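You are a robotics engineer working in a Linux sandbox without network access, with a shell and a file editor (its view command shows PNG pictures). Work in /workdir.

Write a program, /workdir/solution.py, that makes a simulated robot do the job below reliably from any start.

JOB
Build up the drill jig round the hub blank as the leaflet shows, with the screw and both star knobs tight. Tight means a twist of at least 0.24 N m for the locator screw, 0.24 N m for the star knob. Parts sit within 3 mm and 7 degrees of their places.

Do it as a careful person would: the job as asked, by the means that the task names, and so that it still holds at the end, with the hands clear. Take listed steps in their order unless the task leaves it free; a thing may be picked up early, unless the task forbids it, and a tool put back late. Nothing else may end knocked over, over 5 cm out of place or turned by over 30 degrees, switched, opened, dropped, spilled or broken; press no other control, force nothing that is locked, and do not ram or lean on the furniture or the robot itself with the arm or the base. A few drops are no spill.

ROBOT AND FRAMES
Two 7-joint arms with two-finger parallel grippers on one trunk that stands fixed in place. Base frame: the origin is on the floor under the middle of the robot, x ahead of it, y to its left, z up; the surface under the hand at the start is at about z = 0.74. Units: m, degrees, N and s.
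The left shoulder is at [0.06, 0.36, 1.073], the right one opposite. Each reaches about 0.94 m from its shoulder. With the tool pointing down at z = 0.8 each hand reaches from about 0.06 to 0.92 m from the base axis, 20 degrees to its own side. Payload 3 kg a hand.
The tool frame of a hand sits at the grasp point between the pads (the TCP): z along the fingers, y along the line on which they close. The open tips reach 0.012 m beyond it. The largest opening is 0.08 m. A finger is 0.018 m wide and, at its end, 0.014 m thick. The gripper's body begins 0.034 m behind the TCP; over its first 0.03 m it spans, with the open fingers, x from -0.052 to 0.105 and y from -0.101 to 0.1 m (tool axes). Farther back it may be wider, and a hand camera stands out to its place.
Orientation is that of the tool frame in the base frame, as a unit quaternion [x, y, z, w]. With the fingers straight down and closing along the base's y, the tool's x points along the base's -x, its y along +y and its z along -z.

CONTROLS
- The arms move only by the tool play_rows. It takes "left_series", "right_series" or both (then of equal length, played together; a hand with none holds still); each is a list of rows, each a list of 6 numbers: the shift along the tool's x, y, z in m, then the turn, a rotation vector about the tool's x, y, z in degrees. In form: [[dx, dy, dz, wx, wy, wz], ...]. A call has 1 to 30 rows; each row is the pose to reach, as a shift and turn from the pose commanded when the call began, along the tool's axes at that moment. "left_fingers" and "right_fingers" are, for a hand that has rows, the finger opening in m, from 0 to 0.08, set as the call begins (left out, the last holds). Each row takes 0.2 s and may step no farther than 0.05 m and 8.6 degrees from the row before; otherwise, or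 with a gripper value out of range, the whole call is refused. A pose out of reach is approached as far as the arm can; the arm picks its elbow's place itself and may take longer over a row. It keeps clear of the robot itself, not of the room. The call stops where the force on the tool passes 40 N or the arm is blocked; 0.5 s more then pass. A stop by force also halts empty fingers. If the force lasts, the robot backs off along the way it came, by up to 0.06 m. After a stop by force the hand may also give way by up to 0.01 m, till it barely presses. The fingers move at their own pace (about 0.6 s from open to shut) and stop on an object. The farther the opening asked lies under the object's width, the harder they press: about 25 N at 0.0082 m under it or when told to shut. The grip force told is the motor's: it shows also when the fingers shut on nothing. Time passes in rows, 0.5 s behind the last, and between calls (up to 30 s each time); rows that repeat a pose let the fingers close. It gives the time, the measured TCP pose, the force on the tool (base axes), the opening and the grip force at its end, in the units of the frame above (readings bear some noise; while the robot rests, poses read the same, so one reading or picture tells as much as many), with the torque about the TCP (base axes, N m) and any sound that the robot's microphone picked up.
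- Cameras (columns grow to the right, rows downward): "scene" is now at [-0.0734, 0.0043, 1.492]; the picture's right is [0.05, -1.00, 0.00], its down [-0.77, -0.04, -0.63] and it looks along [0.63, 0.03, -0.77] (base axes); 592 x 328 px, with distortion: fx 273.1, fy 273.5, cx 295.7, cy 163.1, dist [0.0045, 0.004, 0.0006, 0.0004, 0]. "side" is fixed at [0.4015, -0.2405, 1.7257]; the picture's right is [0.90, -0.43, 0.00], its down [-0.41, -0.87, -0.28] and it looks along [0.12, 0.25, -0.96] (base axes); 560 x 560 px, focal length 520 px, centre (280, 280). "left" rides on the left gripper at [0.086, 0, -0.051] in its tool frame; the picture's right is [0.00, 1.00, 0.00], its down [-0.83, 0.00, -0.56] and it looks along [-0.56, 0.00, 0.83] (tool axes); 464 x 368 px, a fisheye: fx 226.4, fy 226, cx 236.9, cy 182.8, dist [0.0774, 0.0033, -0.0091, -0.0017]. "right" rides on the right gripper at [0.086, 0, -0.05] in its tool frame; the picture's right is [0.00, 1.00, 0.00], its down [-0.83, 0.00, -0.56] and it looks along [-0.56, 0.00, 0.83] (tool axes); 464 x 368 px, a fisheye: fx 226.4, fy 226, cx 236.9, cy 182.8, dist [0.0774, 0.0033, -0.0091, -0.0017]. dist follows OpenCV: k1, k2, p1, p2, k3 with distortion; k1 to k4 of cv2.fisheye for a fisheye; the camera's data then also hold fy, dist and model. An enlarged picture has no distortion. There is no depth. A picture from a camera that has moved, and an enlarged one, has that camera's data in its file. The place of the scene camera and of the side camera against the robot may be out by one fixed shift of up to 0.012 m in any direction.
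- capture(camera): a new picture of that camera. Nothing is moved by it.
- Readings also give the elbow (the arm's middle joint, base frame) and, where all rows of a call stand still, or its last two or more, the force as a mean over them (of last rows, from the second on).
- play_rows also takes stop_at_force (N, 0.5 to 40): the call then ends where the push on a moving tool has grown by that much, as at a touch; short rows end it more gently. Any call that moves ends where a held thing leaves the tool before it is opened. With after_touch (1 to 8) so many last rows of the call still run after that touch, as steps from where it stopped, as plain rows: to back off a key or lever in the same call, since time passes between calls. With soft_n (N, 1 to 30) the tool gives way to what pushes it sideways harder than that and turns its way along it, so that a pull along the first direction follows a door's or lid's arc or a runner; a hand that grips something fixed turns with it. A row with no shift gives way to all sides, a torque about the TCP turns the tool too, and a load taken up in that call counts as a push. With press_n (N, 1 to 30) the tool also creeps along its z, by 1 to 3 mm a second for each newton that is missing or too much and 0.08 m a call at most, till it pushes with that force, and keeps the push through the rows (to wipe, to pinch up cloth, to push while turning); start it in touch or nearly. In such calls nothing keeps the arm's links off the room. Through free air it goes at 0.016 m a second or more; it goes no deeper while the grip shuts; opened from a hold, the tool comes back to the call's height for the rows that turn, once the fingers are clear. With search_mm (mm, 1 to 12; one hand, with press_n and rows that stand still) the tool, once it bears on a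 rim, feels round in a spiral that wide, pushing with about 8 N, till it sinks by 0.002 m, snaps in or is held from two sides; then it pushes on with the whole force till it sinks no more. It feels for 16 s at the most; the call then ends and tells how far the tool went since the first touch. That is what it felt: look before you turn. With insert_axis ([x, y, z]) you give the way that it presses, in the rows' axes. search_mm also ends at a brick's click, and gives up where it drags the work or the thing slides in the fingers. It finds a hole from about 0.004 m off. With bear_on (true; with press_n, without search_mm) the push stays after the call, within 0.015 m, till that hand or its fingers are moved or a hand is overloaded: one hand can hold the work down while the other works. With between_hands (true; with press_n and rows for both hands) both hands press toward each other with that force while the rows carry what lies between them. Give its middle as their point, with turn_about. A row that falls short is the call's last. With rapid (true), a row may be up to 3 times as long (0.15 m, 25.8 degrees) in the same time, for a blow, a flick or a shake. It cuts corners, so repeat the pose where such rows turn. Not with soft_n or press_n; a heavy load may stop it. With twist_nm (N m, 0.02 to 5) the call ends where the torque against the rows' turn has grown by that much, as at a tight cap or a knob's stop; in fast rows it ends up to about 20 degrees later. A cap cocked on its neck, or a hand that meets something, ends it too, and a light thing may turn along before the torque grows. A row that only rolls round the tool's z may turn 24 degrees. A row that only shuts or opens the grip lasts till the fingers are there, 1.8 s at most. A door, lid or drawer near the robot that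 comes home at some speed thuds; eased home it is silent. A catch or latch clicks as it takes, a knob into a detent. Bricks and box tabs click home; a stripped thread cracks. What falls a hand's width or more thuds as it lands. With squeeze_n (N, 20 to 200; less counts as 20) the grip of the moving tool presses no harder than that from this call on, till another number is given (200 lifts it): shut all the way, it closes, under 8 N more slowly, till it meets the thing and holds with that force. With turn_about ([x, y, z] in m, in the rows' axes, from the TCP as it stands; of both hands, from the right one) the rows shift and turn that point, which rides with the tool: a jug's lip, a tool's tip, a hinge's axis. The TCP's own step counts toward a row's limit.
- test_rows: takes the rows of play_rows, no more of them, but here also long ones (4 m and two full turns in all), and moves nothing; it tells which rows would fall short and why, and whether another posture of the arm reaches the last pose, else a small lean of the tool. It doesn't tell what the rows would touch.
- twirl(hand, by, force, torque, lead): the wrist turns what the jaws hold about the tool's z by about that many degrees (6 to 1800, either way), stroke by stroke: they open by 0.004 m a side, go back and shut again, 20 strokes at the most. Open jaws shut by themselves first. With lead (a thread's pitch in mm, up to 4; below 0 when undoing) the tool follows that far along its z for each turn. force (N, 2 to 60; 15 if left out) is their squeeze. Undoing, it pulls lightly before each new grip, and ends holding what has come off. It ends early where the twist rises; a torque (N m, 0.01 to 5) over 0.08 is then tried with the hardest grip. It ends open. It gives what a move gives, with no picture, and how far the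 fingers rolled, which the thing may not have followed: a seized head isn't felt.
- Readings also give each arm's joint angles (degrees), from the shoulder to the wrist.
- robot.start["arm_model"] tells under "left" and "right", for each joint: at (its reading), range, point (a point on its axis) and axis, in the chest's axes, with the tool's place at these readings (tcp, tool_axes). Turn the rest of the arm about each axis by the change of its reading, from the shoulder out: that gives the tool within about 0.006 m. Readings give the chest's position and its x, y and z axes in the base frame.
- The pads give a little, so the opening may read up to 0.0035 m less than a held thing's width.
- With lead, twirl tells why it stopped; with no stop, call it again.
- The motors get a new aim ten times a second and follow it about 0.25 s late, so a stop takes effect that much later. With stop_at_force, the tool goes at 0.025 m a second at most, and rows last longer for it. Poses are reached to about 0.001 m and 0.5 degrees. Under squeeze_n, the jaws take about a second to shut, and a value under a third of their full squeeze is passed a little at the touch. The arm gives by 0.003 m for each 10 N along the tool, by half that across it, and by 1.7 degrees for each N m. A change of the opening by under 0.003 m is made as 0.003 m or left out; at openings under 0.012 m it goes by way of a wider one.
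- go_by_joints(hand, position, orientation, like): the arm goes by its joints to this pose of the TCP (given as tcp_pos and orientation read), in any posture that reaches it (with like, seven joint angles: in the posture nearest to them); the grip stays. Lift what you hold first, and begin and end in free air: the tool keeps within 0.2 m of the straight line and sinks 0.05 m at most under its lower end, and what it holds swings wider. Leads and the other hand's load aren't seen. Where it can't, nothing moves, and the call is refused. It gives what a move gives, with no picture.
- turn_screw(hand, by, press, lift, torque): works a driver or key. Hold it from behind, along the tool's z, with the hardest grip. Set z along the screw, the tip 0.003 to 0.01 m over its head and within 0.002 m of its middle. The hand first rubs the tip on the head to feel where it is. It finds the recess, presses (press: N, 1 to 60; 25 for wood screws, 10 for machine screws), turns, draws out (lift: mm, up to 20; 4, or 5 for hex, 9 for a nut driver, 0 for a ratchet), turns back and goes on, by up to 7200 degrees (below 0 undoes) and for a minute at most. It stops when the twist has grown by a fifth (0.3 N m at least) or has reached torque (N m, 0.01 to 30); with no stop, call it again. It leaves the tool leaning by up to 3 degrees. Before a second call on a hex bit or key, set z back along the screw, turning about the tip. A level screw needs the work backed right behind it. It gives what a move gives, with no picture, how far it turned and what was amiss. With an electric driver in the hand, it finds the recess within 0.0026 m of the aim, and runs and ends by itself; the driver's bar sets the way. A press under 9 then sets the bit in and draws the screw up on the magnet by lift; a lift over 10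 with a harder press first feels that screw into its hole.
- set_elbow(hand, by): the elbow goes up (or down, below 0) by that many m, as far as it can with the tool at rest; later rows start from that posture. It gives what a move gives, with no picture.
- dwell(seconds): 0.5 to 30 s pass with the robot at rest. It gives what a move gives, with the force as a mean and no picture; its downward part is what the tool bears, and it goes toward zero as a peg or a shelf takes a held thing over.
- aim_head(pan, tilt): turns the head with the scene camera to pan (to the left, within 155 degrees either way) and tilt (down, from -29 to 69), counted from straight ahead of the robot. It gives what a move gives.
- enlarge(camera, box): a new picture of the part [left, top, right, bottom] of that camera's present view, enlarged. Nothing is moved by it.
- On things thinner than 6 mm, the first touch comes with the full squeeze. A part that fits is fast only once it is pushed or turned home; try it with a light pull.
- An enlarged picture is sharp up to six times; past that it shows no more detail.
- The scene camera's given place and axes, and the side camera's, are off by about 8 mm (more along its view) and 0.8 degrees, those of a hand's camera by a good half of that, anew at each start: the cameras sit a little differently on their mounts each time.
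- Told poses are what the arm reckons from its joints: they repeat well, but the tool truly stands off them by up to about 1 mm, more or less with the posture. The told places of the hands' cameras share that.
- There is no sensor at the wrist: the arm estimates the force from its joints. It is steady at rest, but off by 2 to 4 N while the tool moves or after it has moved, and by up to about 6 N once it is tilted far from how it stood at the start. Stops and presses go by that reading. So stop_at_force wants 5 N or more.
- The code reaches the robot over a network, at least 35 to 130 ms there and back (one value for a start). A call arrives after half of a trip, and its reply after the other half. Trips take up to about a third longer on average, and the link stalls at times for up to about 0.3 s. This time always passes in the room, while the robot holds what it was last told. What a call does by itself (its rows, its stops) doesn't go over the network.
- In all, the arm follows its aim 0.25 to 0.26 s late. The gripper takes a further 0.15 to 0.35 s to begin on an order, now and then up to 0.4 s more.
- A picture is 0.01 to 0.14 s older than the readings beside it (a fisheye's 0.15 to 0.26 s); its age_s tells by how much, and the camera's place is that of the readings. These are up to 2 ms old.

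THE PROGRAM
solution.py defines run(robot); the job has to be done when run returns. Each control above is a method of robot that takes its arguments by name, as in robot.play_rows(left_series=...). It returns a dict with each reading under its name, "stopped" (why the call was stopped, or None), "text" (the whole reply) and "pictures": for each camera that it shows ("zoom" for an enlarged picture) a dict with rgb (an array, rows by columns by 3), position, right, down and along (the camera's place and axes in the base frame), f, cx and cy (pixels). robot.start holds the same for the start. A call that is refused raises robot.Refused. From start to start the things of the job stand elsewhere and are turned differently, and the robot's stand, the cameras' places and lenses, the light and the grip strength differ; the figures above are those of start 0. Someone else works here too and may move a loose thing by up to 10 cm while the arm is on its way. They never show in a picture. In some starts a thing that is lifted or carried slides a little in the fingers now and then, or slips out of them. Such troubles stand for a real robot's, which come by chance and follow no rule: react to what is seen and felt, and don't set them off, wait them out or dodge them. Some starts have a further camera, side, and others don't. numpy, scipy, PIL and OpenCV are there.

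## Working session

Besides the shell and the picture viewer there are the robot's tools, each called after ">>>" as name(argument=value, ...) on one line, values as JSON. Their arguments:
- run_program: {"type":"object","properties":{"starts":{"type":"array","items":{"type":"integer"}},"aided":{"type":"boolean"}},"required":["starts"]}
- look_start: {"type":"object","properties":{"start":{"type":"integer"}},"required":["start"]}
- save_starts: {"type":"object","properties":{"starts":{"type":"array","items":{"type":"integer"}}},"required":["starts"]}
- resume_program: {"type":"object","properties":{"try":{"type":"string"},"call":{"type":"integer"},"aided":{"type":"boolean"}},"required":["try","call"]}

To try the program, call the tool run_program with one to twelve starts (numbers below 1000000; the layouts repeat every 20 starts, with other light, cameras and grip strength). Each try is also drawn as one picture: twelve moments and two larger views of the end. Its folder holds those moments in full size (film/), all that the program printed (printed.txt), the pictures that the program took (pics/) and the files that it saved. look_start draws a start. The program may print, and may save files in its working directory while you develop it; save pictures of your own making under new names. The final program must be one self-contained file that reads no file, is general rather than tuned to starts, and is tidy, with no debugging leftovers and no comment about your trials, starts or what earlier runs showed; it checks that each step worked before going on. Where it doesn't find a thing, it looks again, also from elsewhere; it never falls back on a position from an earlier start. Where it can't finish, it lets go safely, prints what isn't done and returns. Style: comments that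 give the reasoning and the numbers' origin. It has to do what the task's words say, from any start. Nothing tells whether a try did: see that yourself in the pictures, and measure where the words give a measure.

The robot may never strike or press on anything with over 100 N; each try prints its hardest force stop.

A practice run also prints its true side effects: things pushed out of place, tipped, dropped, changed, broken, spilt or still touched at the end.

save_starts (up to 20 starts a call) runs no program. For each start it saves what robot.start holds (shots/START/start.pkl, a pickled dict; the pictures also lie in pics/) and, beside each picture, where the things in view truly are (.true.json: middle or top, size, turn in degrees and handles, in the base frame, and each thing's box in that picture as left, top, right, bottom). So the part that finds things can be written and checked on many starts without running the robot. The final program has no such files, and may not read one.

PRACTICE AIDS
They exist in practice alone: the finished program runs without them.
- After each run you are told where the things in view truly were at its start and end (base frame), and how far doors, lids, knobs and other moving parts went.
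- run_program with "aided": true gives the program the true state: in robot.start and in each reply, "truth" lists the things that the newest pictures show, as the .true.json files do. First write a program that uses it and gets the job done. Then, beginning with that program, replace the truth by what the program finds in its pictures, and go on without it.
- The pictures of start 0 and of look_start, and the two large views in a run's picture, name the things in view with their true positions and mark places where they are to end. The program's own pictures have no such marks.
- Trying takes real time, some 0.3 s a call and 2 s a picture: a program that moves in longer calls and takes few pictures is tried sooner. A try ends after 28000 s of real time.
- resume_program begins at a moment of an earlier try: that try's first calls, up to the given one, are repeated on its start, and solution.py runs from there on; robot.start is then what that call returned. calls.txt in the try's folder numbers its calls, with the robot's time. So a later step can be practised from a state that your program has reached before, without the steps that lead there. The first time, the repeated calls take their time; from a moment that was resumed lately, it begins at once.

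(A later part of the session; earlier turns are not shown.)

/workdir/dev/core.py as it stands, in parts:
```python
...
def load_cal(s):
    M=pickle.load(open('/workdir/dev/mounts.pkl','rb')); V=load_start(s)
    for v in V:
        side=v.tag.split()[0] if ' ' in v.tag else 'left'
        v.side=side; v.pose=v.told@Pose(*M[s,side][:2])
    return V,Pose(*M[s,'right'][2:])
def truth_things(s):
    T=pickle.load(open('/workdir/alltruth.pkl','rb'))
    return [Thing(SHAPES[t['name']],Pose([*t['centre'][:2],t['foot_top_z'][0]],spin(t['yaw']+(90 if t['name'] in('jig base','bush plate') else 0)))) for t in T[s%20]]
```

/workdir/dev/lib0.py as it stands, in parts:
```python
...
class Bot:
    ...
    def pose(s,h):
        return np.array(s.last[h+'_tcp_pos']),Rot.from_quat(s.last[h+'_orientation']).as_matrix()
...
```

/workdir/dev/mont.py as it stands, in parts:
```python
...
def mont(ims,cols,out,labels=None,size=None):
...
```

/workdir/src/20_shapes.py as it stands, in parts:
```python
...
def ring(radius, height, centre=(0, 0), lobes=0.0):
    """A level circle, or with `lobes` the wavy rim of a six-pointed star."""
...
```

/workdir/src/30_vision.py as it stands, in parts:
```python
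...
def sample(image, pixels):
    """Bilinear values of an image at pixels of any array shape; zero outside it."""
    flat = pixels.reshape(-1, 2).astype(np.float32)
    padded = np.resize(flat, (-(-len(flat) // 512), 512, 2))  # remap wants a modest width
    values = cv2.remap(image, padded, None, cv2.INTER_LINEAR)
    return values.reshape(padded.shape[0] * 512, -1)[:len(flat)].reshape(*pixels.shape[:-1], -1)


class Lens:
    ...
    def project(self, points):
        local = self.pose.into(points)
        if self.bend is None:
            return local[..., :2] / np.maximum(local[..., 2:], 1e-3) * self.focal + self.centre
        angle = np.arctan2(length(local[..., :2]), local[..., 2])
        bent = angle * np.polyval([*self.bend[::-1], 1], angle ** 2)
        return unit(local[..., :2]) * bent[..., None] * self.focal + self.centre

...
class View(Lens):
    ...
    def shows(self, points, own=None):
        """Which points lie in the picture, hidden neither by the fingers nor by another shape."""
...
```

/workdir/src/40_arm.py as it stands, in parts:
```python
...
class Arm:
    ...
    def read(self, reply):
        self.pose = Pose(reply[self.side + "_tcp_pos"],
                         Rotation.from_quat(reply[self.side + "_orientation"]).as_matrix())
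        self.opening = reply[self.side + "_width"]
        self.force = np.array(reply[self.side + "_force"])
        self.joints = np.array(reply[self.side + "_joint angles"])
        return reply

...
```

```bash
cd /workdir && cat src/40_arm.py src/60_job.py
```

```text
# ---------------------------------------------------------------------------
# One arm with its gripper and camera
# ---------------------------------------------------------------------------

class Trouble(Exception):
    """A step did not work as planned."""


def hand_axes(yaw, lean=np.zeros(3)):
    """The tool's axes: pointing down, turned by `yaw`, then leant by a level rotation vector."""
    return turn(lean) @ spin(yaw) @ DOWN


class Arm:
    def __init__(self, robot, side):
        self.robot, self.side = robot, side
        self.sign = 1 if side == "left" else -1
        self.model = robot.start["arm_model"][side]
        self.shoulder = np.add(robot.start["chest position"], self.model["point"][0])
        self.read(robot.start)
        self.aim = self.pose  # rows count from the pose last commanded
        self.held = None  # a Thing, with its pose in the tool frame
        self.lens_picture = robot.start["pictures"][side]
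        self.told_mount = self.pose.inverse() @ told_camera(self.lens_picture)
        self.mount = Pose(np.zeros(3))  # the true camera in the frame of the told one

    def read(self, reply):
        self.pose = Pose(reply[self.side + "_tcp_pos"],
                         Rotation.from_quat(reply[self.side + "_orientation"]).as_matrix())
        self.opening = reply[self.side + "_width"]
        self.force = np.array(reply[self.side + "_force"])
        self.joints = np.array(reply[self.side + "_joint angles"])
        return reply

    def middle_yaw(self, pos):
        """The yaw at which the last joint (-209 to 119 degrees) is in the middle of its range."""
        return heading(pos - self.shoulder) - self.sign * 45

    def coordinates(self, pose):
        """Place, lean and yaw. Going straight in these never winds the wrist through its stop."""
        lean = swing(-UP, pose.axis)
        middle = self.middle_yaw(pose.pos)
        yaw = heading((lean.T @ pose.axes @ DOWN)[:, 0])
        return np.r_[pose.pos, turn_vector(lean), middle + wrap(yaw - middle)]

    def rows(self, poses):
        return [[*self.aim.into(pose.pos).tolist(), *turn_vector(self.aim.axes.T @ pose.axes).tolist()]
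                for pose in poses]

    def play(self, poses, fingers=None, **options):
        options[self.side + "_series"] = self.rows(poses)
        if fingers is not None:
            options[self.side + "_fingers"] = float(np.clip(fingers, 0, 0.08))
        reply = self.read(self.robot.play_rows(**options))
        # The robot does not tell its commanded pose, and stops and feeling moves change it. So the
        # reckoned one is drawn towards the measured one: gently while the gap is no more than the
        # joints' sticking (under 1 mm and half a degree), else all the way.
        shift = self.pose.pos - poses[-1].pos
        twist = turn_vector(self.pose.axes @ poses[-1].axes.T)
        self.aim = poses[-1].nudged(np.r_[shift * (1 if length(shift) > MM else 0.35),
                                          np.radians(twist) * (1 if length(twist) > 0.6 else 0.35)])
        return reply

    def work(self, control, **options):
        """Runs one of the robot's own routines, which leaves the hand where it ends."""
        reply = self.read(control(hand=self.side, **options))
        self.aim = self.pose
        return reply

    def path(self, start, goal, stride):
        """Rows from start to goal that speed up and slow down over two rows each."""
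        first, change = self.coordinates(start), self.coordinates(goal) - self.coordinates(start)
        upright = max(length(first[3:6]), length(first[3:6] + change[3:6])) < 1
        if upright and length(change[:3]) < MM:
            turning = abs(change[6]) / 20  # a pure roll may take 24 degrees a row, any other turn 8.6
        else:
            turning = (length(change[3:6]) + abs(change[6])) / 8.2
        need = max(length(change[:3]) / stride, turning)
        paces = np.ones(max(1, int(np.ceil(need))))
        if length(change[:3]) > 20 * MM and stride > 10 * MM:
            paces = np.r_[0.4, paces[1:], 0.45, 0.15]
        places = first + np.cumsum(paces / paces.sum())[:, None] * change
        return [Pose(place[:3], hand_axes(place[6], place[3:6])) for place in places]

    def go(self, *goals, stride=0.048, rest=0, fingers=None, **options):
        """Moves through the goals; gives why the move was stopped, or None."""
        poses = []
        for goal in goals:
            poses += self.path(poses[-1] if poses else self.aim, goal, stride)
        poses += poses[-1:] * rest
        while poses:
            # A call takes 30 rows, and a rotation vector is unique below half a turn only.
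            near = [length(turn_vector(self.aim.axes.T @ pose.axes)) < 150 for pose in poses[:30]]
            count = (near + [False]).index(False)
            stopped = self.play(poses[:count], fingers, **options)["stopped"]
            if stopped:
                return stopped
            poses, fingers = poses[count:], None
        return None

    def look(self, point, span):
        """An enlarged picture, `span` wide at the point."""
        lens = Lens(self.lens_picture, self.pose @ self.told_mount @ self.mount)
        half = np.clip(span / 2 / lens.pixel_size(point), 36, 180)  # 36: it is sharp up to six times
        centre = np.clip(lens.project(np.array(point)), half, lens.size - half)
        return self.enlarge(np.r_[centre - half, centre + half].round().astype(int).tolist())

    def enlarge(self, box):
        picture = self.robot.enlarge(camera=self.side, box=box)["pictures"]["zoom"]
        return View(picture, self.mount, self.pose, self.opening)


# ---------------------------------------------------------------------------
# The job
# ---------------------------------------------------------------------------

TRAVEL = TABLE + 0.23


class Thing:
    """A shape at the place where it was last seen or put."""

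    def __init__(self, shape, pose):
        self.shape, self.pose = shape, pose

    def __iter__(self):
        return iter((self.shape, self.pose))

    @property
    def middle(self):
        return self.pose.out(UP * self.shape.height / 2)


def clearance(tool, opening, points):
    """The least gap between the points and the hand on its way down to this pose."""
    local = tool.into(points)
    local = local[(local[:, 2] < 11.5 * MM) & (length(local[:, :2]) < 0.15), None]
    low, high = hand_boxes(opening).transpose(1, 0, 2)
    gaps = np.maximum(low - local, local - high)
    gaps[..., 2] = local[..., 2] - high[:, 2]
    return gaps.max(2).min(initial=1.0)


class Job:
    def __init__(self, robot):
        self.robot = robot
        self.arms = [Arm(robot, "left"), Arm(robot, "right")]
        self.loose, self.built, self.fixtures = [], [], []

    def park(self, arm):
        arm.go(arm.aim.at_height(max(TRAVEL, arm.aim.pos[2])), Pose([0.35, arm.sign * 0.5, 1.05], DOWN))

    def travel(self, arm, goal, **options):
        """Up, across and down to the goal, with the other arm out of the way."""
        for other in self.arms:
            if other is not arm and other.aim.pos[1] * other.sign < 0.49:
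                self.park(other)
        high = max(TRAVEL, goal.pos[2])
        way = [goal.at_height(high)] + [goal] * int(goal.pos[2] < high - MM)
        if arm.aim.pos[2] < TRAVEL - 5 * MM:
            way.insert(0, arm.aim.at_height(TRAVEL))
        stopped = arm.go(*way, **options)
        if stopped:
            raise Trouble(f"the {arm.side} arm was stopped on its way: {stopped}")

    def calibrate(self, arm, jig):
        views, fits = [], []
        for yaw, back, height, lean in ((20, 0.04, 0.15, 0), (-60, 0.04, 0.15, 0), (-150, 0.04, 0.15, 0),
                                        (-90, 0, 0.17, -20), (-90, 0.02, 0.17, 22), (-30, 0, 0.22, 0)):
            axes = hand_axes(arm.sign * yaw)
            goal = Pose(jig.pos + UP * height - back * axes[:, 0], axes @ turn([0, lean, 0]))
            if views:
                arm.go(goal, rest=1)
            else:
                self.travel(arm, goal, rest=1)
            views.append(arm.look(jig.pos + UP * 0.03, 0.22))
            fits.append(locate(views[-1:], BASE, jig, 0.012, deviations(0.01, 0.005, 0.5, 3))[0])
        arm.mount, jig, error = fit_mount(views, fits, jig)
        print(arm.side, "mount", arm.mount.pos / MM, turn_vector(arm.mount.axes), jig.pos, jig.yaw, error / MM)
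        return jig

    def best_tool(self, arm, tools, opening, ignore=None):
        points = np.vstack([thing.pose.out(thing.shape.skin()) for thing in self.loose + self.built + self.fixtures
                            if thing is not ignore])

        def cost(tool):
            wrist = abs(arm.coordinates(tool)[6] - arm.middle_yaw(tool.pos))
            return -min(clearance(tool, opening, points), 12 * MM) / MM + wrist / 45 + 100 * (wrist > 150)

        best = min(tools, key=cost)
        print("   yaw", arm.coordinates(best)[6].round(), "clearance", clearance(best, opening, points) / MM)
        return best

    def pick(self, arm, part):
        shape = part.shape
        wide = shape.width + 12 * MM + 2 * shape.lobes if shape is KNOB else shape.width + 12 * MM

        def grasps():
            return [Pose(part.pose.pos + UP * shape.grip, hand_axes(part.pose.yaw + yaw)) for yaw in shape.grip_yaws]

        tool = self.best_tool(arm, grasps(), wide, part)
        self.travel(arm, tool.at_height(TRAVEL), fingers=wide)
        far = arm.look(part.middle, 0.26)
        part.pose, fit = locate([far], shape, part.pose, 0.012, deviations(0.01, 0.0001, 0.01, 10))
        note("far", [far], [part], fit)
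        tool = self.best_tool(arm, grasps(), wide, part)
        arm.go(tool.at_height(TRAVEL), tool.raised(55 * MM), rest=1)
        span = 2 * shape.radius + 30 * MM
        near = arm.look(part.middle, span)
        part.pose, fit = locate([near], shape, part.pose, 0.005, deviations(0.005, 0.0001, 0.01, 10))
        part.pose = refine([far, near], shape, part.pose, deviations(0.003, 0.003, 0.01, 5))
        note("near", [near], [part], fit)
        tool = min(grasps(), key=lambda grasp: abs(wrap(grasp.yaw - tool.yaw)))
        arm.go(tool.raised(30 * MM))
        stopped = arm.go(tool, stride=5 * MM, rest=1, stop_at_force=10)
        print("   down", stopped, (arm.pose.pos - tool.pos) / MM)
        at = arm.look(part.middle, span)
        part.pose = refine([near, at], shape, part.pose, deviations(0.003, 0.003, 0.01, 5))
        note("at", [at], [part], match([at], shape, part.pose))
        hold = arm.pose.inverse() @ part.pose
        reply = arm.play([arm.aim], fingers=0)
        print("   hold", hold.pos / MM, "width", arm.opening, reply[arm.side + "_finger_force"], arm.force)
        hold.pos[1] = 0
        arm.held = Thing(shape, hold)
        self.loose.remove(part)
        stopped = arm.go(arm.aim.raised(15 * MM), stride=8 * MM) or arm.go(arm.aim.raised(40 * MM))
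        print("   lifted", stopped, arm.opening, arm.force)
        self.see_held(arm, arm.look(arm.pose.out(hold.out(UP * shape.height / 2)), span))

    def see_held(self, arm, view):
        shape, hold = arm.held
        pose = refine([view], shape, view.tool @ hold, deviations(0.5 * MM, 0.5 * MM, 0.5, 2))
        found = view.tool.inverse() @ pose
        print("   in hand", found.pos / MM, "tilt", turn_vector(swing(-UP, found.axis)), "yaw", (view.tool @ found).yaw)
        note("held", [view], [Thing(shape, pose)], match([view], shape, pose))
        return found

    def place(self, arm, host, seat, entry):
        """Puts the held part at `seat` in the host's frame; it first meets the host `entry` higher up."""
        shape, hold = arm.held
        wide = shape.width + 10 * MM
        yaws = shape.grip_yaws if shape is PLATE else Shape.grip_yaws

        def tool_for(yaw):
            return Pose(host.pose.out(seat), spin(host.pose.yaw + yaw)) @ hold.inverse()

        tools = [tool_for(yaw) for yaw in yaws]
        yaw = yaws[tools.index(self.best_tool(arm, tools, wide))]
        views = []
        for gap in (55 * MM, 6 * MM):
            goal = tool_for(yaw).raised(entry + gap)
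            if views:
                arm.go(goal, rest=1)
            else:
                self.travel(arm, goal, rest=1)
            target = host.pose.out(seat) + UP * entry
            span = 2 * shape.radius + (70 if shape is not PLATE else 30) * MM
            view = arm.look(target, span if not views else span - 30 * MM)
            view.blockers = [*self.built, Thing(shape, arm.pose @ hold)]
            views.append(view)
            if len(views) == 1:
                host.pose, fit = locate(views, host.shape, host.pose, 4 * MM, deviations(3 * MM, 2 * MM, 0.2, 0.5))
            else:
                host.pose = refine(views, host.shape, host.pose, deviations(2 * MM, 2 * MM, 0.2, 0.5))
            print("   host", host.pose.pos, host.pose.yaw, host.pose.tilt, "lag", (arm.pose.pos - goal.pos) / MM)
            note("host", [view], [host], match([view], *host))
        hold = self.see_held(arm, views[-1])
        goal = tool_for(yaw)
        arm.go(goal.raised(entry + 2 * MM), stride=2 * MM, rest=1)
        print("   over", (arm.pose.pos - arm.aim.pos) / MM, arm.force)
        for attempt in range(3):
            stopped = arm.go(goal.raised(max(entry - 5 * MM, -3 * MM)), stride=1.5 * MM, stop_at_force=8)
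            if not stopped and entry > 15 * MM:
                stopped = arm.go(goal.raised(5 * MM), stride=4 * MM, stop_at_force=8)
            if not stopped:
                stopped = arm.go(goal.raised(-4 * MM), stride=1.5 * MM, stop_at_force=8)
            left = arm.pose.pos[2] - goal.pos[2]
            print("   down", stopped, (arm.pose.pos - goal.pos) / MM, arm.force)
            if left < 1.2 * MM or attempt:
                break
            view = arm.look(target, span - 30 * MM)
            note("rim", [view], [host, Thing(shape, arm.pose @ hold)], 0)
            reply = arm.play([arm.aim] * 2, press_n=10, search_mm=3)
            arm.aim = arm.pose
            print("   search", reply["text"][:400], (arm.pose.pos - goal.pos) / MM, arm.force)
            break
        part = Thing(shape, arm.pose @ hold)
        self.built.append(part)
        return part

    def release(self, arm, part):
        arm.play([arm.aim], fingers=part.shape.width + 10 * MM)
        arm.held = None
        arm.go(arm.aim.raised(40 * MM), rest=1)
        view = arm.look(part.middle, 2 * part.shape.radius + 40 * MM)
        view.blockers = self.built
        before = part.pose
        part.pose = refine([view], *part, deviations(MM, MM, 1, 5))
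        print("   let go", (part.pose.pos - before.pos) / MM, "in jig", self.jig.pose.into(part.pose.pos) / MM, part.pose.tilt)
        note("placed", [view], [part], match([view], *part))

    def tighten(self, arm, part, lead):
        for _ in range(4):
            z = arm.pose.pos[2]
            reply = arm.read(self.robot.twirl(hand=arm.side, by=1800, force=20, torque=0.4, lead=lead))
            arm.aim = arm.pose
            print("   twirl", reply["text"][:700], reply[arm.side + "_wrist_torque"], (arm.pose.pos[2] - z) / MM)
            note("twirl", [arm.look(arm.pose.pos - UP * 0.015, 0.06)], [], 0)
            if reply["stopped"]:
                break
        part.pose = arm.pose @ arm.held.pose

    def fetch(self, shape, target):
        def distance(option):
            arm, part = option
            return max(length((point - arm.shoulder)[:2]) for point in (part.pose.pos, target))

        arm, part = min(itertools.product(self.arms, [part for part in self.loose if part.shape is shape]), key=distance)
        print("==", shape.name, arm.side, part.pose.pos)
        self.pick(arm, part)
        return arm

    def fit(self, shape, host, seat, entry, lead=None):
        arm = self.fetch(shape, host.pose.out(seat))
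        part = self.place(arm, host, seat, entry)
        if lead:
            self.tighten(arm, part, lead)
        self.release(arm, part)
        return part

    def build(self):
        jig = self.jig
        locator = self.fit(LOCATOR, jig, UP * 18 * MM, 2 * MM)
        self.fit(SCREW, locator, UP * 0 * MM, 27 * MM, lead=1.25)
        for hole in BASE.holes:
            self.fit(BUTTON, jig, hole - UP * 9 * MM, 9 * MM)
        self.fit(HUB, locator, UP * 11.5 * MM, 16 * MM)
        for stud in BASE.studs:
            self.fit(SLEEVE, jig, stud + UP * BASE.height, 66.4 * MM)
        plate = self.fit(PLATE, jig, UP * 62 * MM, 24.4 * MM)
        for stud in BASE.studs:
            self.fit(KNOB, plate, plate.pose.into(jig.pose.out(stud)) * [1, 1, 0] + UP * 23 * MM, 1.4 * MM, lead=1.5)
        for shape, holes in ((LARGE_BUSH, PLATE.large_holes), (SMALL_BUSH, PLATE.small_holes)):
            for hole in holes:
                self.fit(shape, plate, hole - UP * 10 * MM, 10 * MM)
        for arm in self.arms:
            self.park(arm)
```

```bash
cd /workdir && cat dev/core.py; cat dev/lg.sh; cat dev/mont.py; cat solution.py
```

```text
import glob,pickle,sys
sys.path.insert(0,'/workdir/dev')
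for _f in sorted(glob.glob('/workdir/src/*.py')): exec(compile(open(_f).read(),_f,'exec'))
from mont import mont
np.set_printoptions(suppress=True,linewidth=200,precision=4)
def draw(view,items,scale=1):
    im=cv2.resize(view.rgb,None,fx=scale,fy=scale,interpolation=cv2.INTER_CUBIC).copy()
    for shape,pose in items:
        for u in view.outline(shape,pose)[1]:
            cv2.circle(im,tuple(np.round(((u+0.5)*scale-0.5)*16).astype(int)),16,(0,255,0) if shape.paint!='steel' else (255,0,0),-1,cv2.LINE_AA,4)
    return im
def ortho(view,c,z,half,px):
    s=np.arange(-half,half,px); X,Y=np.meshgrid(-s,-s,indexing='ij')
    P=np.stack([c[0]+X,c[1]+Y,np.full_like(X,z)],-1)
    return sample(view.rgb,view.project(P))
def pack(v,tag=''):
    return dict(tag=tag,pic=dict(rgb=v.rgb,position=v.told.pos,right=v.told.axes[:,0],down=v.told.axes[:,1],along=v.told.axes[:,2],f=v.focal[0],fy=v.focal[1],cx=v.centre[0],cy=v.centre[1],dist=v.bend,model='fisheye' if v.bend is not None else None),tool=(v.tool.pos,v.tool.axes),opening=v.opening,mount=((v.told.inverse()@v.pose).pos,(v.told.inverse()@v.pose).axes))
def unpack(d,mount=None):
    v=View(d['pic'],mount or Pose(*d['mount']),Pose(*d['tool']),d['opening']); v.tag=d['tag']; return v
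NOTES=[]
def note(tag,views,things,fit):
    """dev only: overlay pictures"""
    import os
    os.makedirs('ov',exist_ok=True)
    for v in views:
        n=len(NOTES); NOTES.append(pack(v,tag))
        NOTES[-1]['things']=[(t.shape.name,t.pose.pos,t.pose.axes) for t in things]
        NOTES[-1]['blockers']=[(t.shape.name,t.pose.pos,t.pose.axes) for t in v.blockers]
        pickle.dump(NOTES[-1],open(f'ov/{n:03d}.pkl','wb'))
        cv2.imwrite(f'ov/{n:03d}_{tag}.jpg',draw(v,things)[...,::-1])
        print(f'   [{n}] {tag} fit {fit:.2f}',[(t.pose.pos.round(4).tolist(),round(t.pose.yaw,1)) for t in things])
SHAPES={s.name:s for s in list(globals().values()) if isinstance(s,Shape)}
def layout_of(robot):
    T=pickle.load(open('/workdir/alltruth.pkl','rb'))
    now=np.array([t['centre'] for t in robot.start['truth']])
    return min(T,key=lambda k:np.linalg.norm(now[:,None]-np.array([t['centre'] for t in T[k]]),axis=2).min(1).sum()),T
def load_notes(run):
    out=[]
    for f in sorted(glob.glob(f'/workdir/runs/{run}/ov/*.pkl')):
        d=pickle.load(open(f,'rb')); v=unpack(d)
        v.things=[Thing(SHAPES[n],Pose(p,a)) for n,p,a in d['things']]
        v.blockers=[Thing(SHAPES[n],Pose(p,a)) for n,p,a in d['blockers']]
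        v.n=int(f[-7:-4]); out.append(v)
    return out
def bright(im,g=0.6): return (255*(im/255.)**g).astype(np.uint8)
class Timed:
    """dev only: real time per control, and the non-reading lines of replies"""
    def __init__(s,r): s.r=r; s.start=r.start; s.Refused=r.Refused; s.T={}; s.last=None
    def __getattr__(s,n):
        import time
        def f(**k):
            t=time.time(); rep=getattr(s.r,n)(**k); e=s.T.setdefault(n,[0,0]); e[0]+=1; e[1]+=time.time()-t
            if n in('twirl','turn_screw') or k.get('search_mm') or k.get('press_n') or (rep.get('stopped') and 'as much as was asked' not in rep['stopped']) or 'sound' in rep.get('text',''):
                import re
                print('   >>',n,rep.get('t'),rep.get('stopped'),'|',' / '.join(l for l in rep['text'].split('\n') if not re.match(r'(left_|right_|chest|t:|head pan)',l))[:700])
            if 'truth' in rep: s.last=rep['truth']
            return rep
        return f
def load_start(s):
    f=glob.glob(f'/workdir/runs/00[89]_start{100+s}/views.pkl')[0]
    return [unpack(d) for d in pickle.load(open(f,'rb'))]
def load_cal(s):
    M=pickle.load(open('/workdir/dev/mounts.pkl','rb')); V=load_start(s)
    for v in V:
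        side=v.tag.split()[0] if ' ' in v.tag else 'left'
        v.side=side; v.pose=v.told@Pose(*M[s,side][:2])
    return V,Pose(*M[s,'right'][2:])
def truth_things(s):
    T=pickle.load(open('/workdir/alltruth.pkl','rb'))
    return [Thing(SHAPES[t['name']],Pose([*t['centre'][:2],t['foot_top_z'][0]],spin(t['yaw']+(90 if t['name'] in('jig base','bush plate') else 0)))) for t in T[s%20]]
grep -v -E "^(left|right)_|^chest" $1 | sed -e 's/np.float64//g; s/the force on the tool changed by as much as was asked; the commanded pose now lies on the row.s line, as far along as the tool got/TOUCH/; s/\(\.[0-9][0-9][0-9][0-9]\)[0-9]*/\1/g' | cut -c1-${2:-200}
import sys
from PIL import Image, ImageDraw
import numpy as np
def mont(ims,cols,out,labels=None,size=None):
    ims=[Image.fromarray(i) if isinstance(i,np.ndarray) else (Image.open(i).convert('RGB') if isinstance(i,str) else i) for i in ims]
    if size: ims=[i.resize((size,int(size*i.size[1]/i.size[0])),Image.LANCZOS) for i in ims]
    w=max(i.size[0] for i in ims);h=max(i.size[1] for i in ims)
    M=Image.new('RGB',(cols*w,-(-len(ims)//cols)*h))
    for k,i in enumerate(ims):
        M.paste(i,((k%cols)*w,(k//cols)*h))
        if labels: ImageDraw.Draw(M).text(((k%cols)*w+4,(k//cols)*h+4),str(labels[k]),fill=(255,255,0))
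    M.save(out)
if __name__=='__main__':
    import os
    mont(sys.argv[3:],int(sys.argv[1]),'/tmp/m.png',[os.path.basename(a) for a in sys.argv[3:]],int(sys.argv[2]) or None)
exec(open('/workdir/dev/core.py').read())
import time,traceback
def run(robot):
    out=sys.stdout; sys.stdout=open('log.txt','w',buffering=1); t0=time.time(); D=[]
    robot=Timed(robot)
    try:
        k,T=layout_of(robot); job=Job(robot)
        B=[t for t in T[k] if t['name']=='jig base'][0]['centre']; jig=Pose([B[0],B[1],0.74])
        BOX=[100,0,374,274]
        for a in job.arms:
            if a.sign>0:
                job.travel(a,Pose([0.55,0.03,1.05],DOWN)); D.append(pack(a.enlarge(BOX),'lookout'))
            views=[];fits=[]
            for yaw, back, height, lean in ((20, 0.04, 0.15, 0), (-60, 0.04, 0.15, 0), (-150, 0.04, 0.15, 0),
                                        (-90, 0, 0.17, -20), (-90, 0.02, 0.17, 22), (-30, 0, 0.22, 0)):
                axes = hand_axes(a.sign * yaw)
                goal = Pose(jig.pos + UP * height - back * axes[:, 0], axes @ turn([0, lean, 0]))
                if views: a.go(goal, rest=1)
                else: job.travel(a, goal, rest=1)
                print((a.pose.pos-goal.pos)/MM,turn_vector(a.pose.axes@goal.axes.T))
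                views.append(a.look(jig.pos + UP * 0.03, 0.22)); D.append(pack(views[-1],a.side+' cal'))
            for x,y in ([(-0.04,0.02),(-0.04,0.21),(-0.18,0.21),(-0.18,0.02),(-0.32,0.02),(-0.32,0.21)] if a.sign>0 else [(-0.04,-0.14),(-0.04,-0.33),(-0.18,-0.33),(-0.18,-0.14),(-0.32,-0.14),(-0.32,-0.33)]):
                goal=Pose(jig.pos+[x+0.086,y,0.23],DOWN)
                st=a.go(goal); print(st,(a.pose.pos-goal.pos)/MM,turn_vector(a.pose.axes@goal.axes.T))
                D.append(pack(a.enlarge(BOX),a.side+' survey'))
    except Exception: traceback.print_exc(file=sys.stdout)
    pickle.dump(D,open('views.pkl','wb'))
    print(time.time()-t0,robot.T)
    sys.stdout=out
```

View /workdir/start0/pics/000_scene.png

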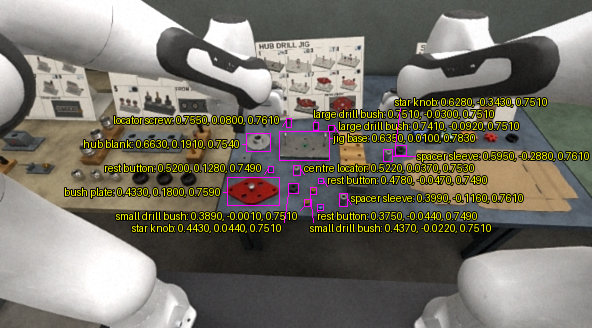

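```bash
cd /workdir && ls runs runs/007_start0 runs/007_start0/film | head -80; python3 -c "
import pickle
T=pickle.load(open('alltruth.pkl','rb'))
for t in T[0]: print(t)
"
```

```text
runs:
002_start0
003_start0
004_start0
005_start0
006_start0
006_start12
006_start27
007_start0
007_start4
007_start7
008_start100
008_start101
008_start102
008_start103
008_start104
008_start105
008_start106
008_start107
008_start108
008_start109
009_start110
009_start111
009_start112
009_start113
009_start114
009_start115
009_start116
009_start117
009_start118
009_start119

runs/007_start0:
calls.txt
film
film.png
log.txt
ov
pics
printed.txt
solution.py

runs/007_start0/film:
00_0s.png
01_25s.png
02_45s.png
03_72s.png
04_90s.png
05_115s.png
06_137s.png
07_175s.png
08_211s.png
09_266s.png
10_314s.png
11_368s.png
{'name': 'jig base', 'centre': [0.635, 0.01, 0.783], 'size': [0.18, 0.11, 0.086], 'yaw': -90.0, 'tilt': 0, 'foot_top_z': [0.74, 0.826], 'box': [81, 162, 199, 232]}
{'name': 'centre locator', 'centre': [0.522, 0.037, 0.753], 'size': [0.024, 0.024, 0.027], 'yaw': 99.0, 'tilt': 0, 'foot_top_z': [0.74, 0.767], 'box': [130, 119, 153, 142]}
{'name': 'rest button', 'centre': [0.52, 0.128, 0.749], 'size': [0.018, 0.018, 0.019], 'yaw': -4.0, 'tilt': 0, 'foot_top_z': [0.74, 0.759], 'box': [199, 119, 213, 134]}
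{'name': 'rest button', 'centre': [0.375, -0.044, 0.749], 'size': [0.018, 0.018, 0.019], 'yaw': 58.0, 'tilt': 0, 'foot_top_z': [0.74, 0.759], 'box': [59, 21, 80, 42]}
{'name': 'rest button', 'centre': [0.478, -0.047, 0.749], 'size': [0.018, 0.018, 0.019], 'yaw': 29.0, 'tilt': 0, 'foot_top_z': [0.74, 0.759], 'box': [75, 97, 91, 114]}
{'name': 'hub blank', 'centre': [0.663, 0.191, 0.754], 'size': [0.092, 0.092, 0.028], 'yaw': -134.0, 'tilt': 0, 'foot_top_z': [0.74, 0.768], 'box': [224, 180, 279, 227]}
{'name': 'bush plate', 'centre': [0.433, 0.18, 0.759], 'size': [0.174, 0.104, 0.037], 'yaw': -88.0, 'tilt': 0, 'foot_top_z': [0.74, 0.777], 'box': [170, 15, 322, 102]}
{'name': 'spacer sleeve', 'centre': [0.399, -0.116, 0.761], 'size': [0.022, 0.022, 0.042], 'yaw': -118.0, 'tilt': 0, 'foot_top_z': [0.74, 0.782], 'box': [12, 45, 50, 76]}
{'name': 'spacer sleeve', 'centre': [0.595, -0.288, 0.761], 'size': [0.022, 0.022, 0.042], 'yaw': -159.0, 'tilt': 0, 'foot_top_z': [0.74, 0.782], 'box': [-2, 170, 19, 191]}
{'name': 'large drill bush', 'centre': [0.751, -0.03, 0.751], 'size': [0.022, 0.022, 0.022], 'yaw': 105.0, 'tilt': 0, 'foot_top_z': [0.74, 0.762], 'box': [131, 234, 144, 245]}
{'name': 'large drill bush', 'centre': [0.741, -0.092, 0.751], 'size': [0.022, 0.022, 0.022], 'yaw': -14.0, 'tilt': 0, 'foot_top_z': [0.74, 0.762], 'box': [103, 230, 116, 244]}
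{'name': 'small drill bush', 'centre': [0.389, -0.001, 0.751], 'size': [0.018, 0.018, 0.022], 'yaw': 37.0, 'tilt': 0, 'foot_top_z': [0.74, 0.762], 'box': [86, 24, 109, 45]}
{'name': 'small drill bush', 'centre': [0.437, -0.022, 0.751], 'size': [0.018, 0.018, 0.022], 'yaw': 158.0, 'tilt': 0, 'foot_top_z': [0.74, 0.762], 'box': [80, 66, 100, 83]}
{'name': 'locator screw', 'centre': [0.755, 0.08, 0.761], 'size': [0.018, 0.018, 0.043], 'yaw': -90.0, 'tilt': 0, 'foot_top_z': [0.74, 0.783], 'box': [185, 238, 195, 260]}
{'name': 'star knob', 'centre': [0.443, 0.044, 0.751], 'size': [0.036, 0.031, 0.023], 'yaw': 73.0, 'tilt': 0, 'foot_top_z': [0.74, 0.763], 'box': [118, 56, 152, 89]}
{'name': 'star knob', 'centre': [0.628, -0.343, 0.751], 'size': [0.036, 0.031, 0.023], 'yaw': 81.0, 'tilt': 0, 'foot_top_z': [0.74, 0.763], 'box': [-4, 185, 11, 200]}
```

```bash
cd /workdir && cat > /tmp/a.py <<'E'
exec(open('/workdir/dev/core.py').read())
for s in (0,):
    V,jig=load_cal(s)
    S=[v for v in V if 'survey' in v.tag]
    print(S[0].rgb.shape,S[0].focal,jig.pos)
    mont([v.rgb for v in S],4,'/tmp/m.png',[v.tag for v in S],450)
E
python3 /tmp/a.py
```

```text
(464, 464, 3) [277.6 277.6] [0.635  0.0095 0.7401]
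```

View /tmp/m.png

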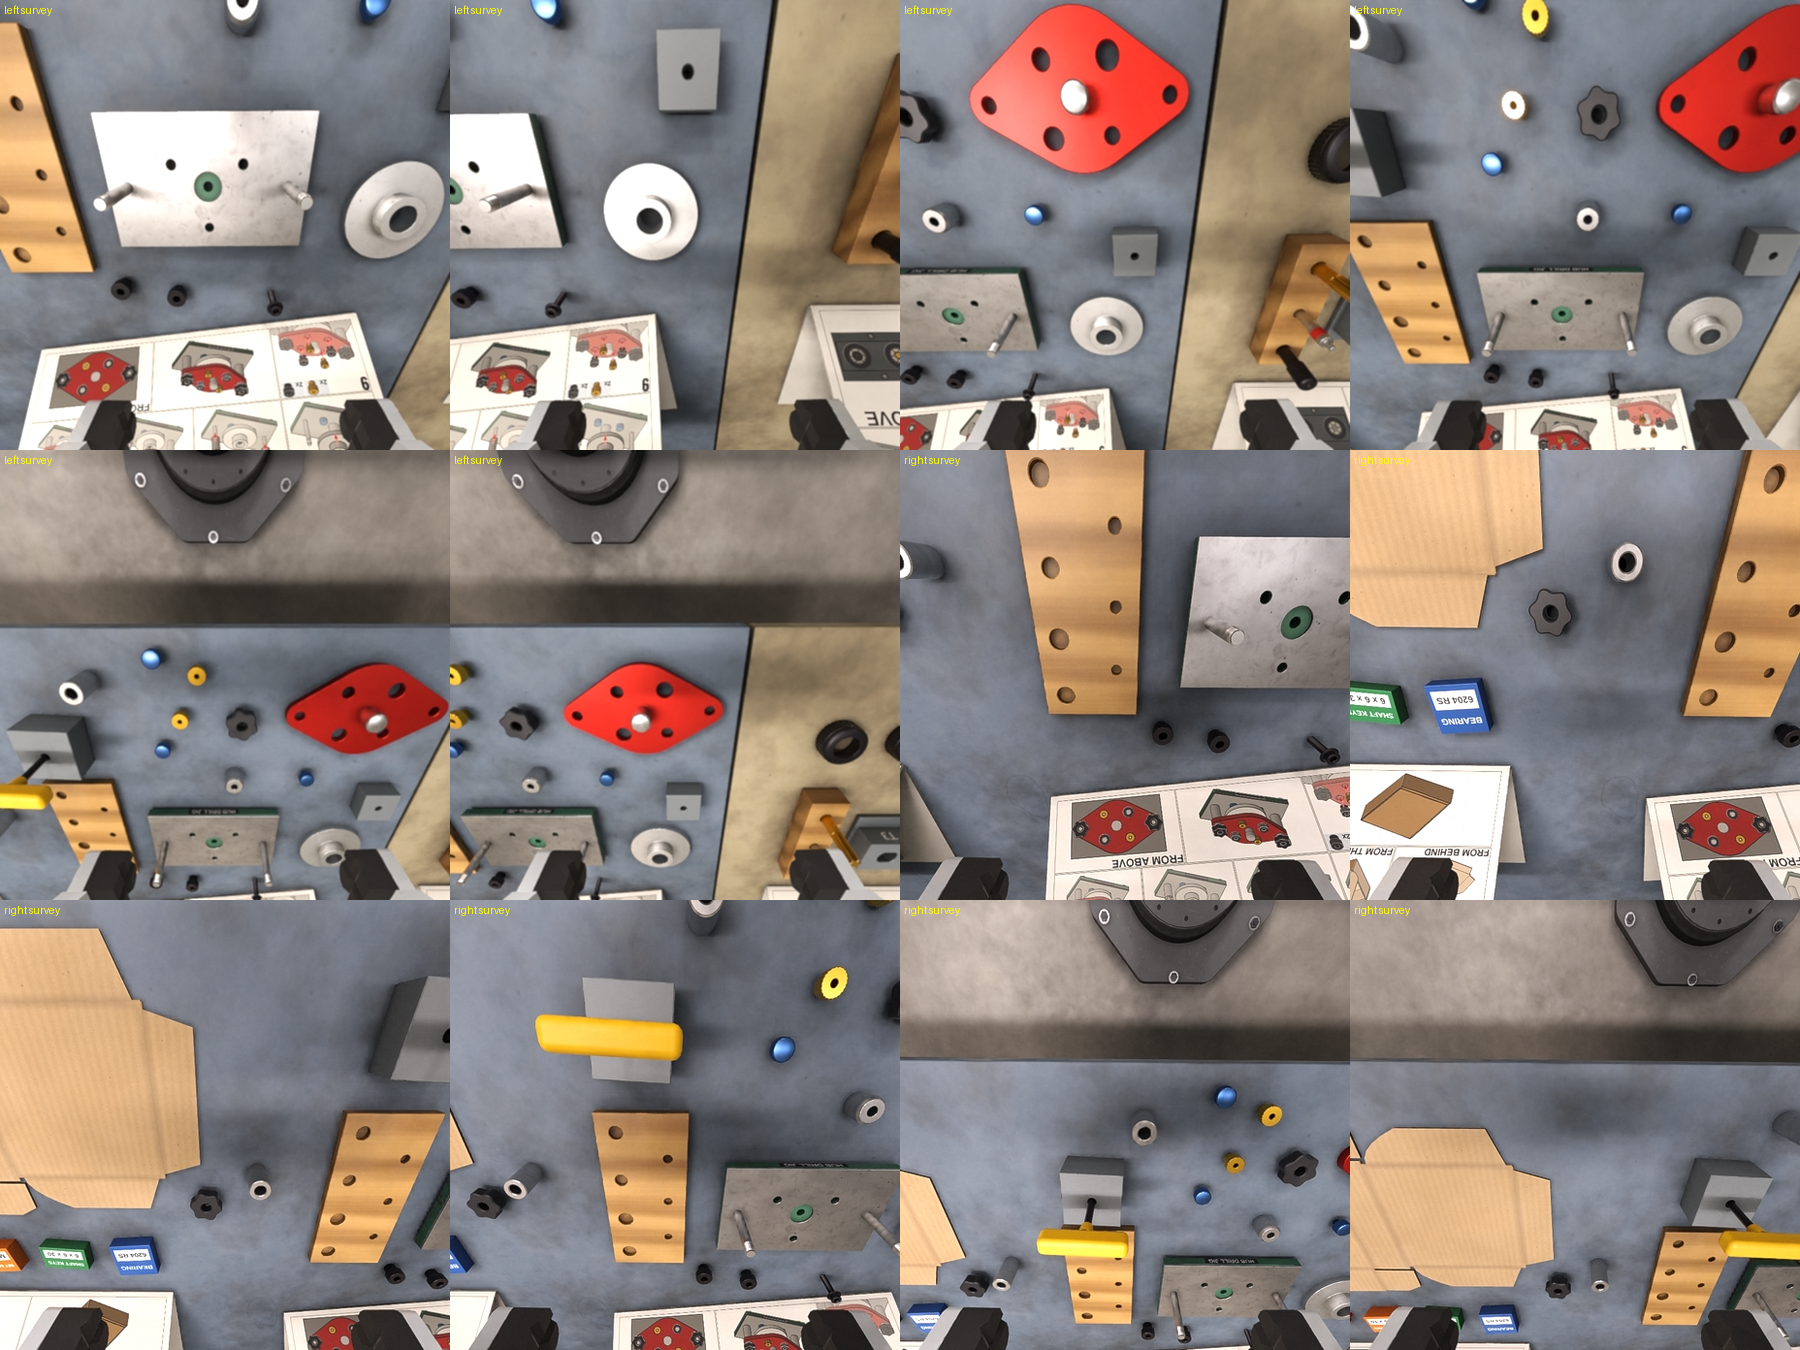

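```bash
cd /workdir && cat > /tmp/a.py <<'E'
exec(open('/workdir/dev/core.py').read())
import collections
R=collections.defaultdict(list)
for s in range(20):
    V,jig=load_cal(s)
    S=[v for v in V if 'survey' in v.tag]
    for t in truth_things(s):
        sh=t.shape
        if sh is BASE: continue
        if sh is PLATE: pts=ring(22*MM,12*MM)[0]
        elif sh is HUB: pts=ring(33*MM,10*MM)[0]
        elif sh is SCREW: pts=ring(5.5*MM,42*MM)[0]
        else: pts=ring(sh.stack[-1,0]*0.75,sh.height)[0]
        pts=t.pose.out(pts)
        for v in S:
            if v.shows(pts).all():
                c=np.median(sample(v.colours,v.project(pts)),0)
                R[sh.name].append(c)
for k,c in R.items():
    c=np.array(c); print(k,len(c))
    for i,n in enumerate(['warm','green','light']): print('    ',n,np.percentile(c[:,i],[0,2,10,50,90,98,100]).round(2))
T=pickle.load(open('alltruth.pkl','rb'))
for k in T:
    for t in T[k]:
        if t['tilt'] or abs(t['foot_top_z'][0]-0.74)>0.0005: print(k,t)
E
python3 /tmp/a.py
```

```text
centre locator 114
     warm [0.02 0.07 0.15 0.21 0.25 0.28 1.8 ]
     green [-0.03 -0.02 -0.01  0.01  0.01  0.02  0.62]
     light [-0.16 -0.05  0.02  0.23  0.72  0.87  0.98]
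rest button 361
     warm [-0.71 -0.66 -0.62 -0.5  -0.29 -0.11  0.65]
     green [-0.05 -0.03 -0.01 -0.    0.02  0.05  0.18]
     light [-0.83 -0.6  -0.5  -0.32  0.1   0.38  0.57]
hub blank 100
     warm [0.09 0.11 0.18 0.22 0.24 0.26 0.26]
     green [-0.01  0.    0.    0.01  0.02  0.02  0.02]
     light [-0.05  0.02  0.16  0.32  0.64  0.85  0.89]
bush plate 68
     warm [0.77 0.82 1.04 1.72 1.81 1.83 1.83]
     green [-0.64 -0.63 -0.62 -0.58 -0.34 -0.27 -0.24]
     light [-0.79 -0.78 -0.68 -0.36  0.11  0.25  0.27]
spacer sleeve 178
     warm [0.05 0.07 0.15 0.21 0.24 0.26 0.28]
     green [-0.02 -0.01 -0.    0.01  0.01  0.02  0.03]
     light [-0.1  -0.04  0.06  0.28  0.67  0.76  0.88]
large drill bush 251
     warm [0.01 0.03 0.07 0.15 0.19 0.21 1.01]
     green [-0.06 -0.06 -0.05 -0.03 -0.02 -0.    0.38]
     light [-1.16 -1.07 -0.98 -0.75 -0.34  0.01  0.37]
small drill bush 231
     warm [0.06 0.12 0.42 1.06 1.38 1.43 1.47]
     green [-0.02  0.01  0.07  0.24  0.38  0.4   0.46]
     light [-0.46 -0.38 -0.27 -0.08  0.62  0.83  0.94]
locator screw 93
     warm [0.03 0.03 0.06 0.14 0.2  0.25 0.41]
     green [-0.06 -0.06 -0.05 -0.03 -0.01  0.01  0.05]
     light [-1.19 -1.1  -0.95 -0.64 -0.23 -0.01  0.06]
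star knob 176
     warm [0.1  0.12 0.14 0.16 0.17 0.19 1.68]
     green [-0.02 -0.02 -0.02 -0.01 -0.01 -0.01  0.53]
     light [-0.89 -0.83 -0.68 -0.5  -0.08  0.02  0.15]
12 {'name': 'rest button', 'centre': [0.724, -0.245, 0.755], 'size': [0.018, 0.018, 0.019], 'yaw': -141.0, 'tilt': 0, 'foot_top_z': [0.746, 0.765], 'box': [49, 198, 60, 209]}
12 {'name': 'rest button', 'centre': [0.776, -0.191, 0.749], 'size': [0.018, 0.018, 0.019], 'yaw': -78.0, 'tilt': 90, 'foot_top_z': [0.736, 0.761], 'box': [85, 217, 96, 228]}
```

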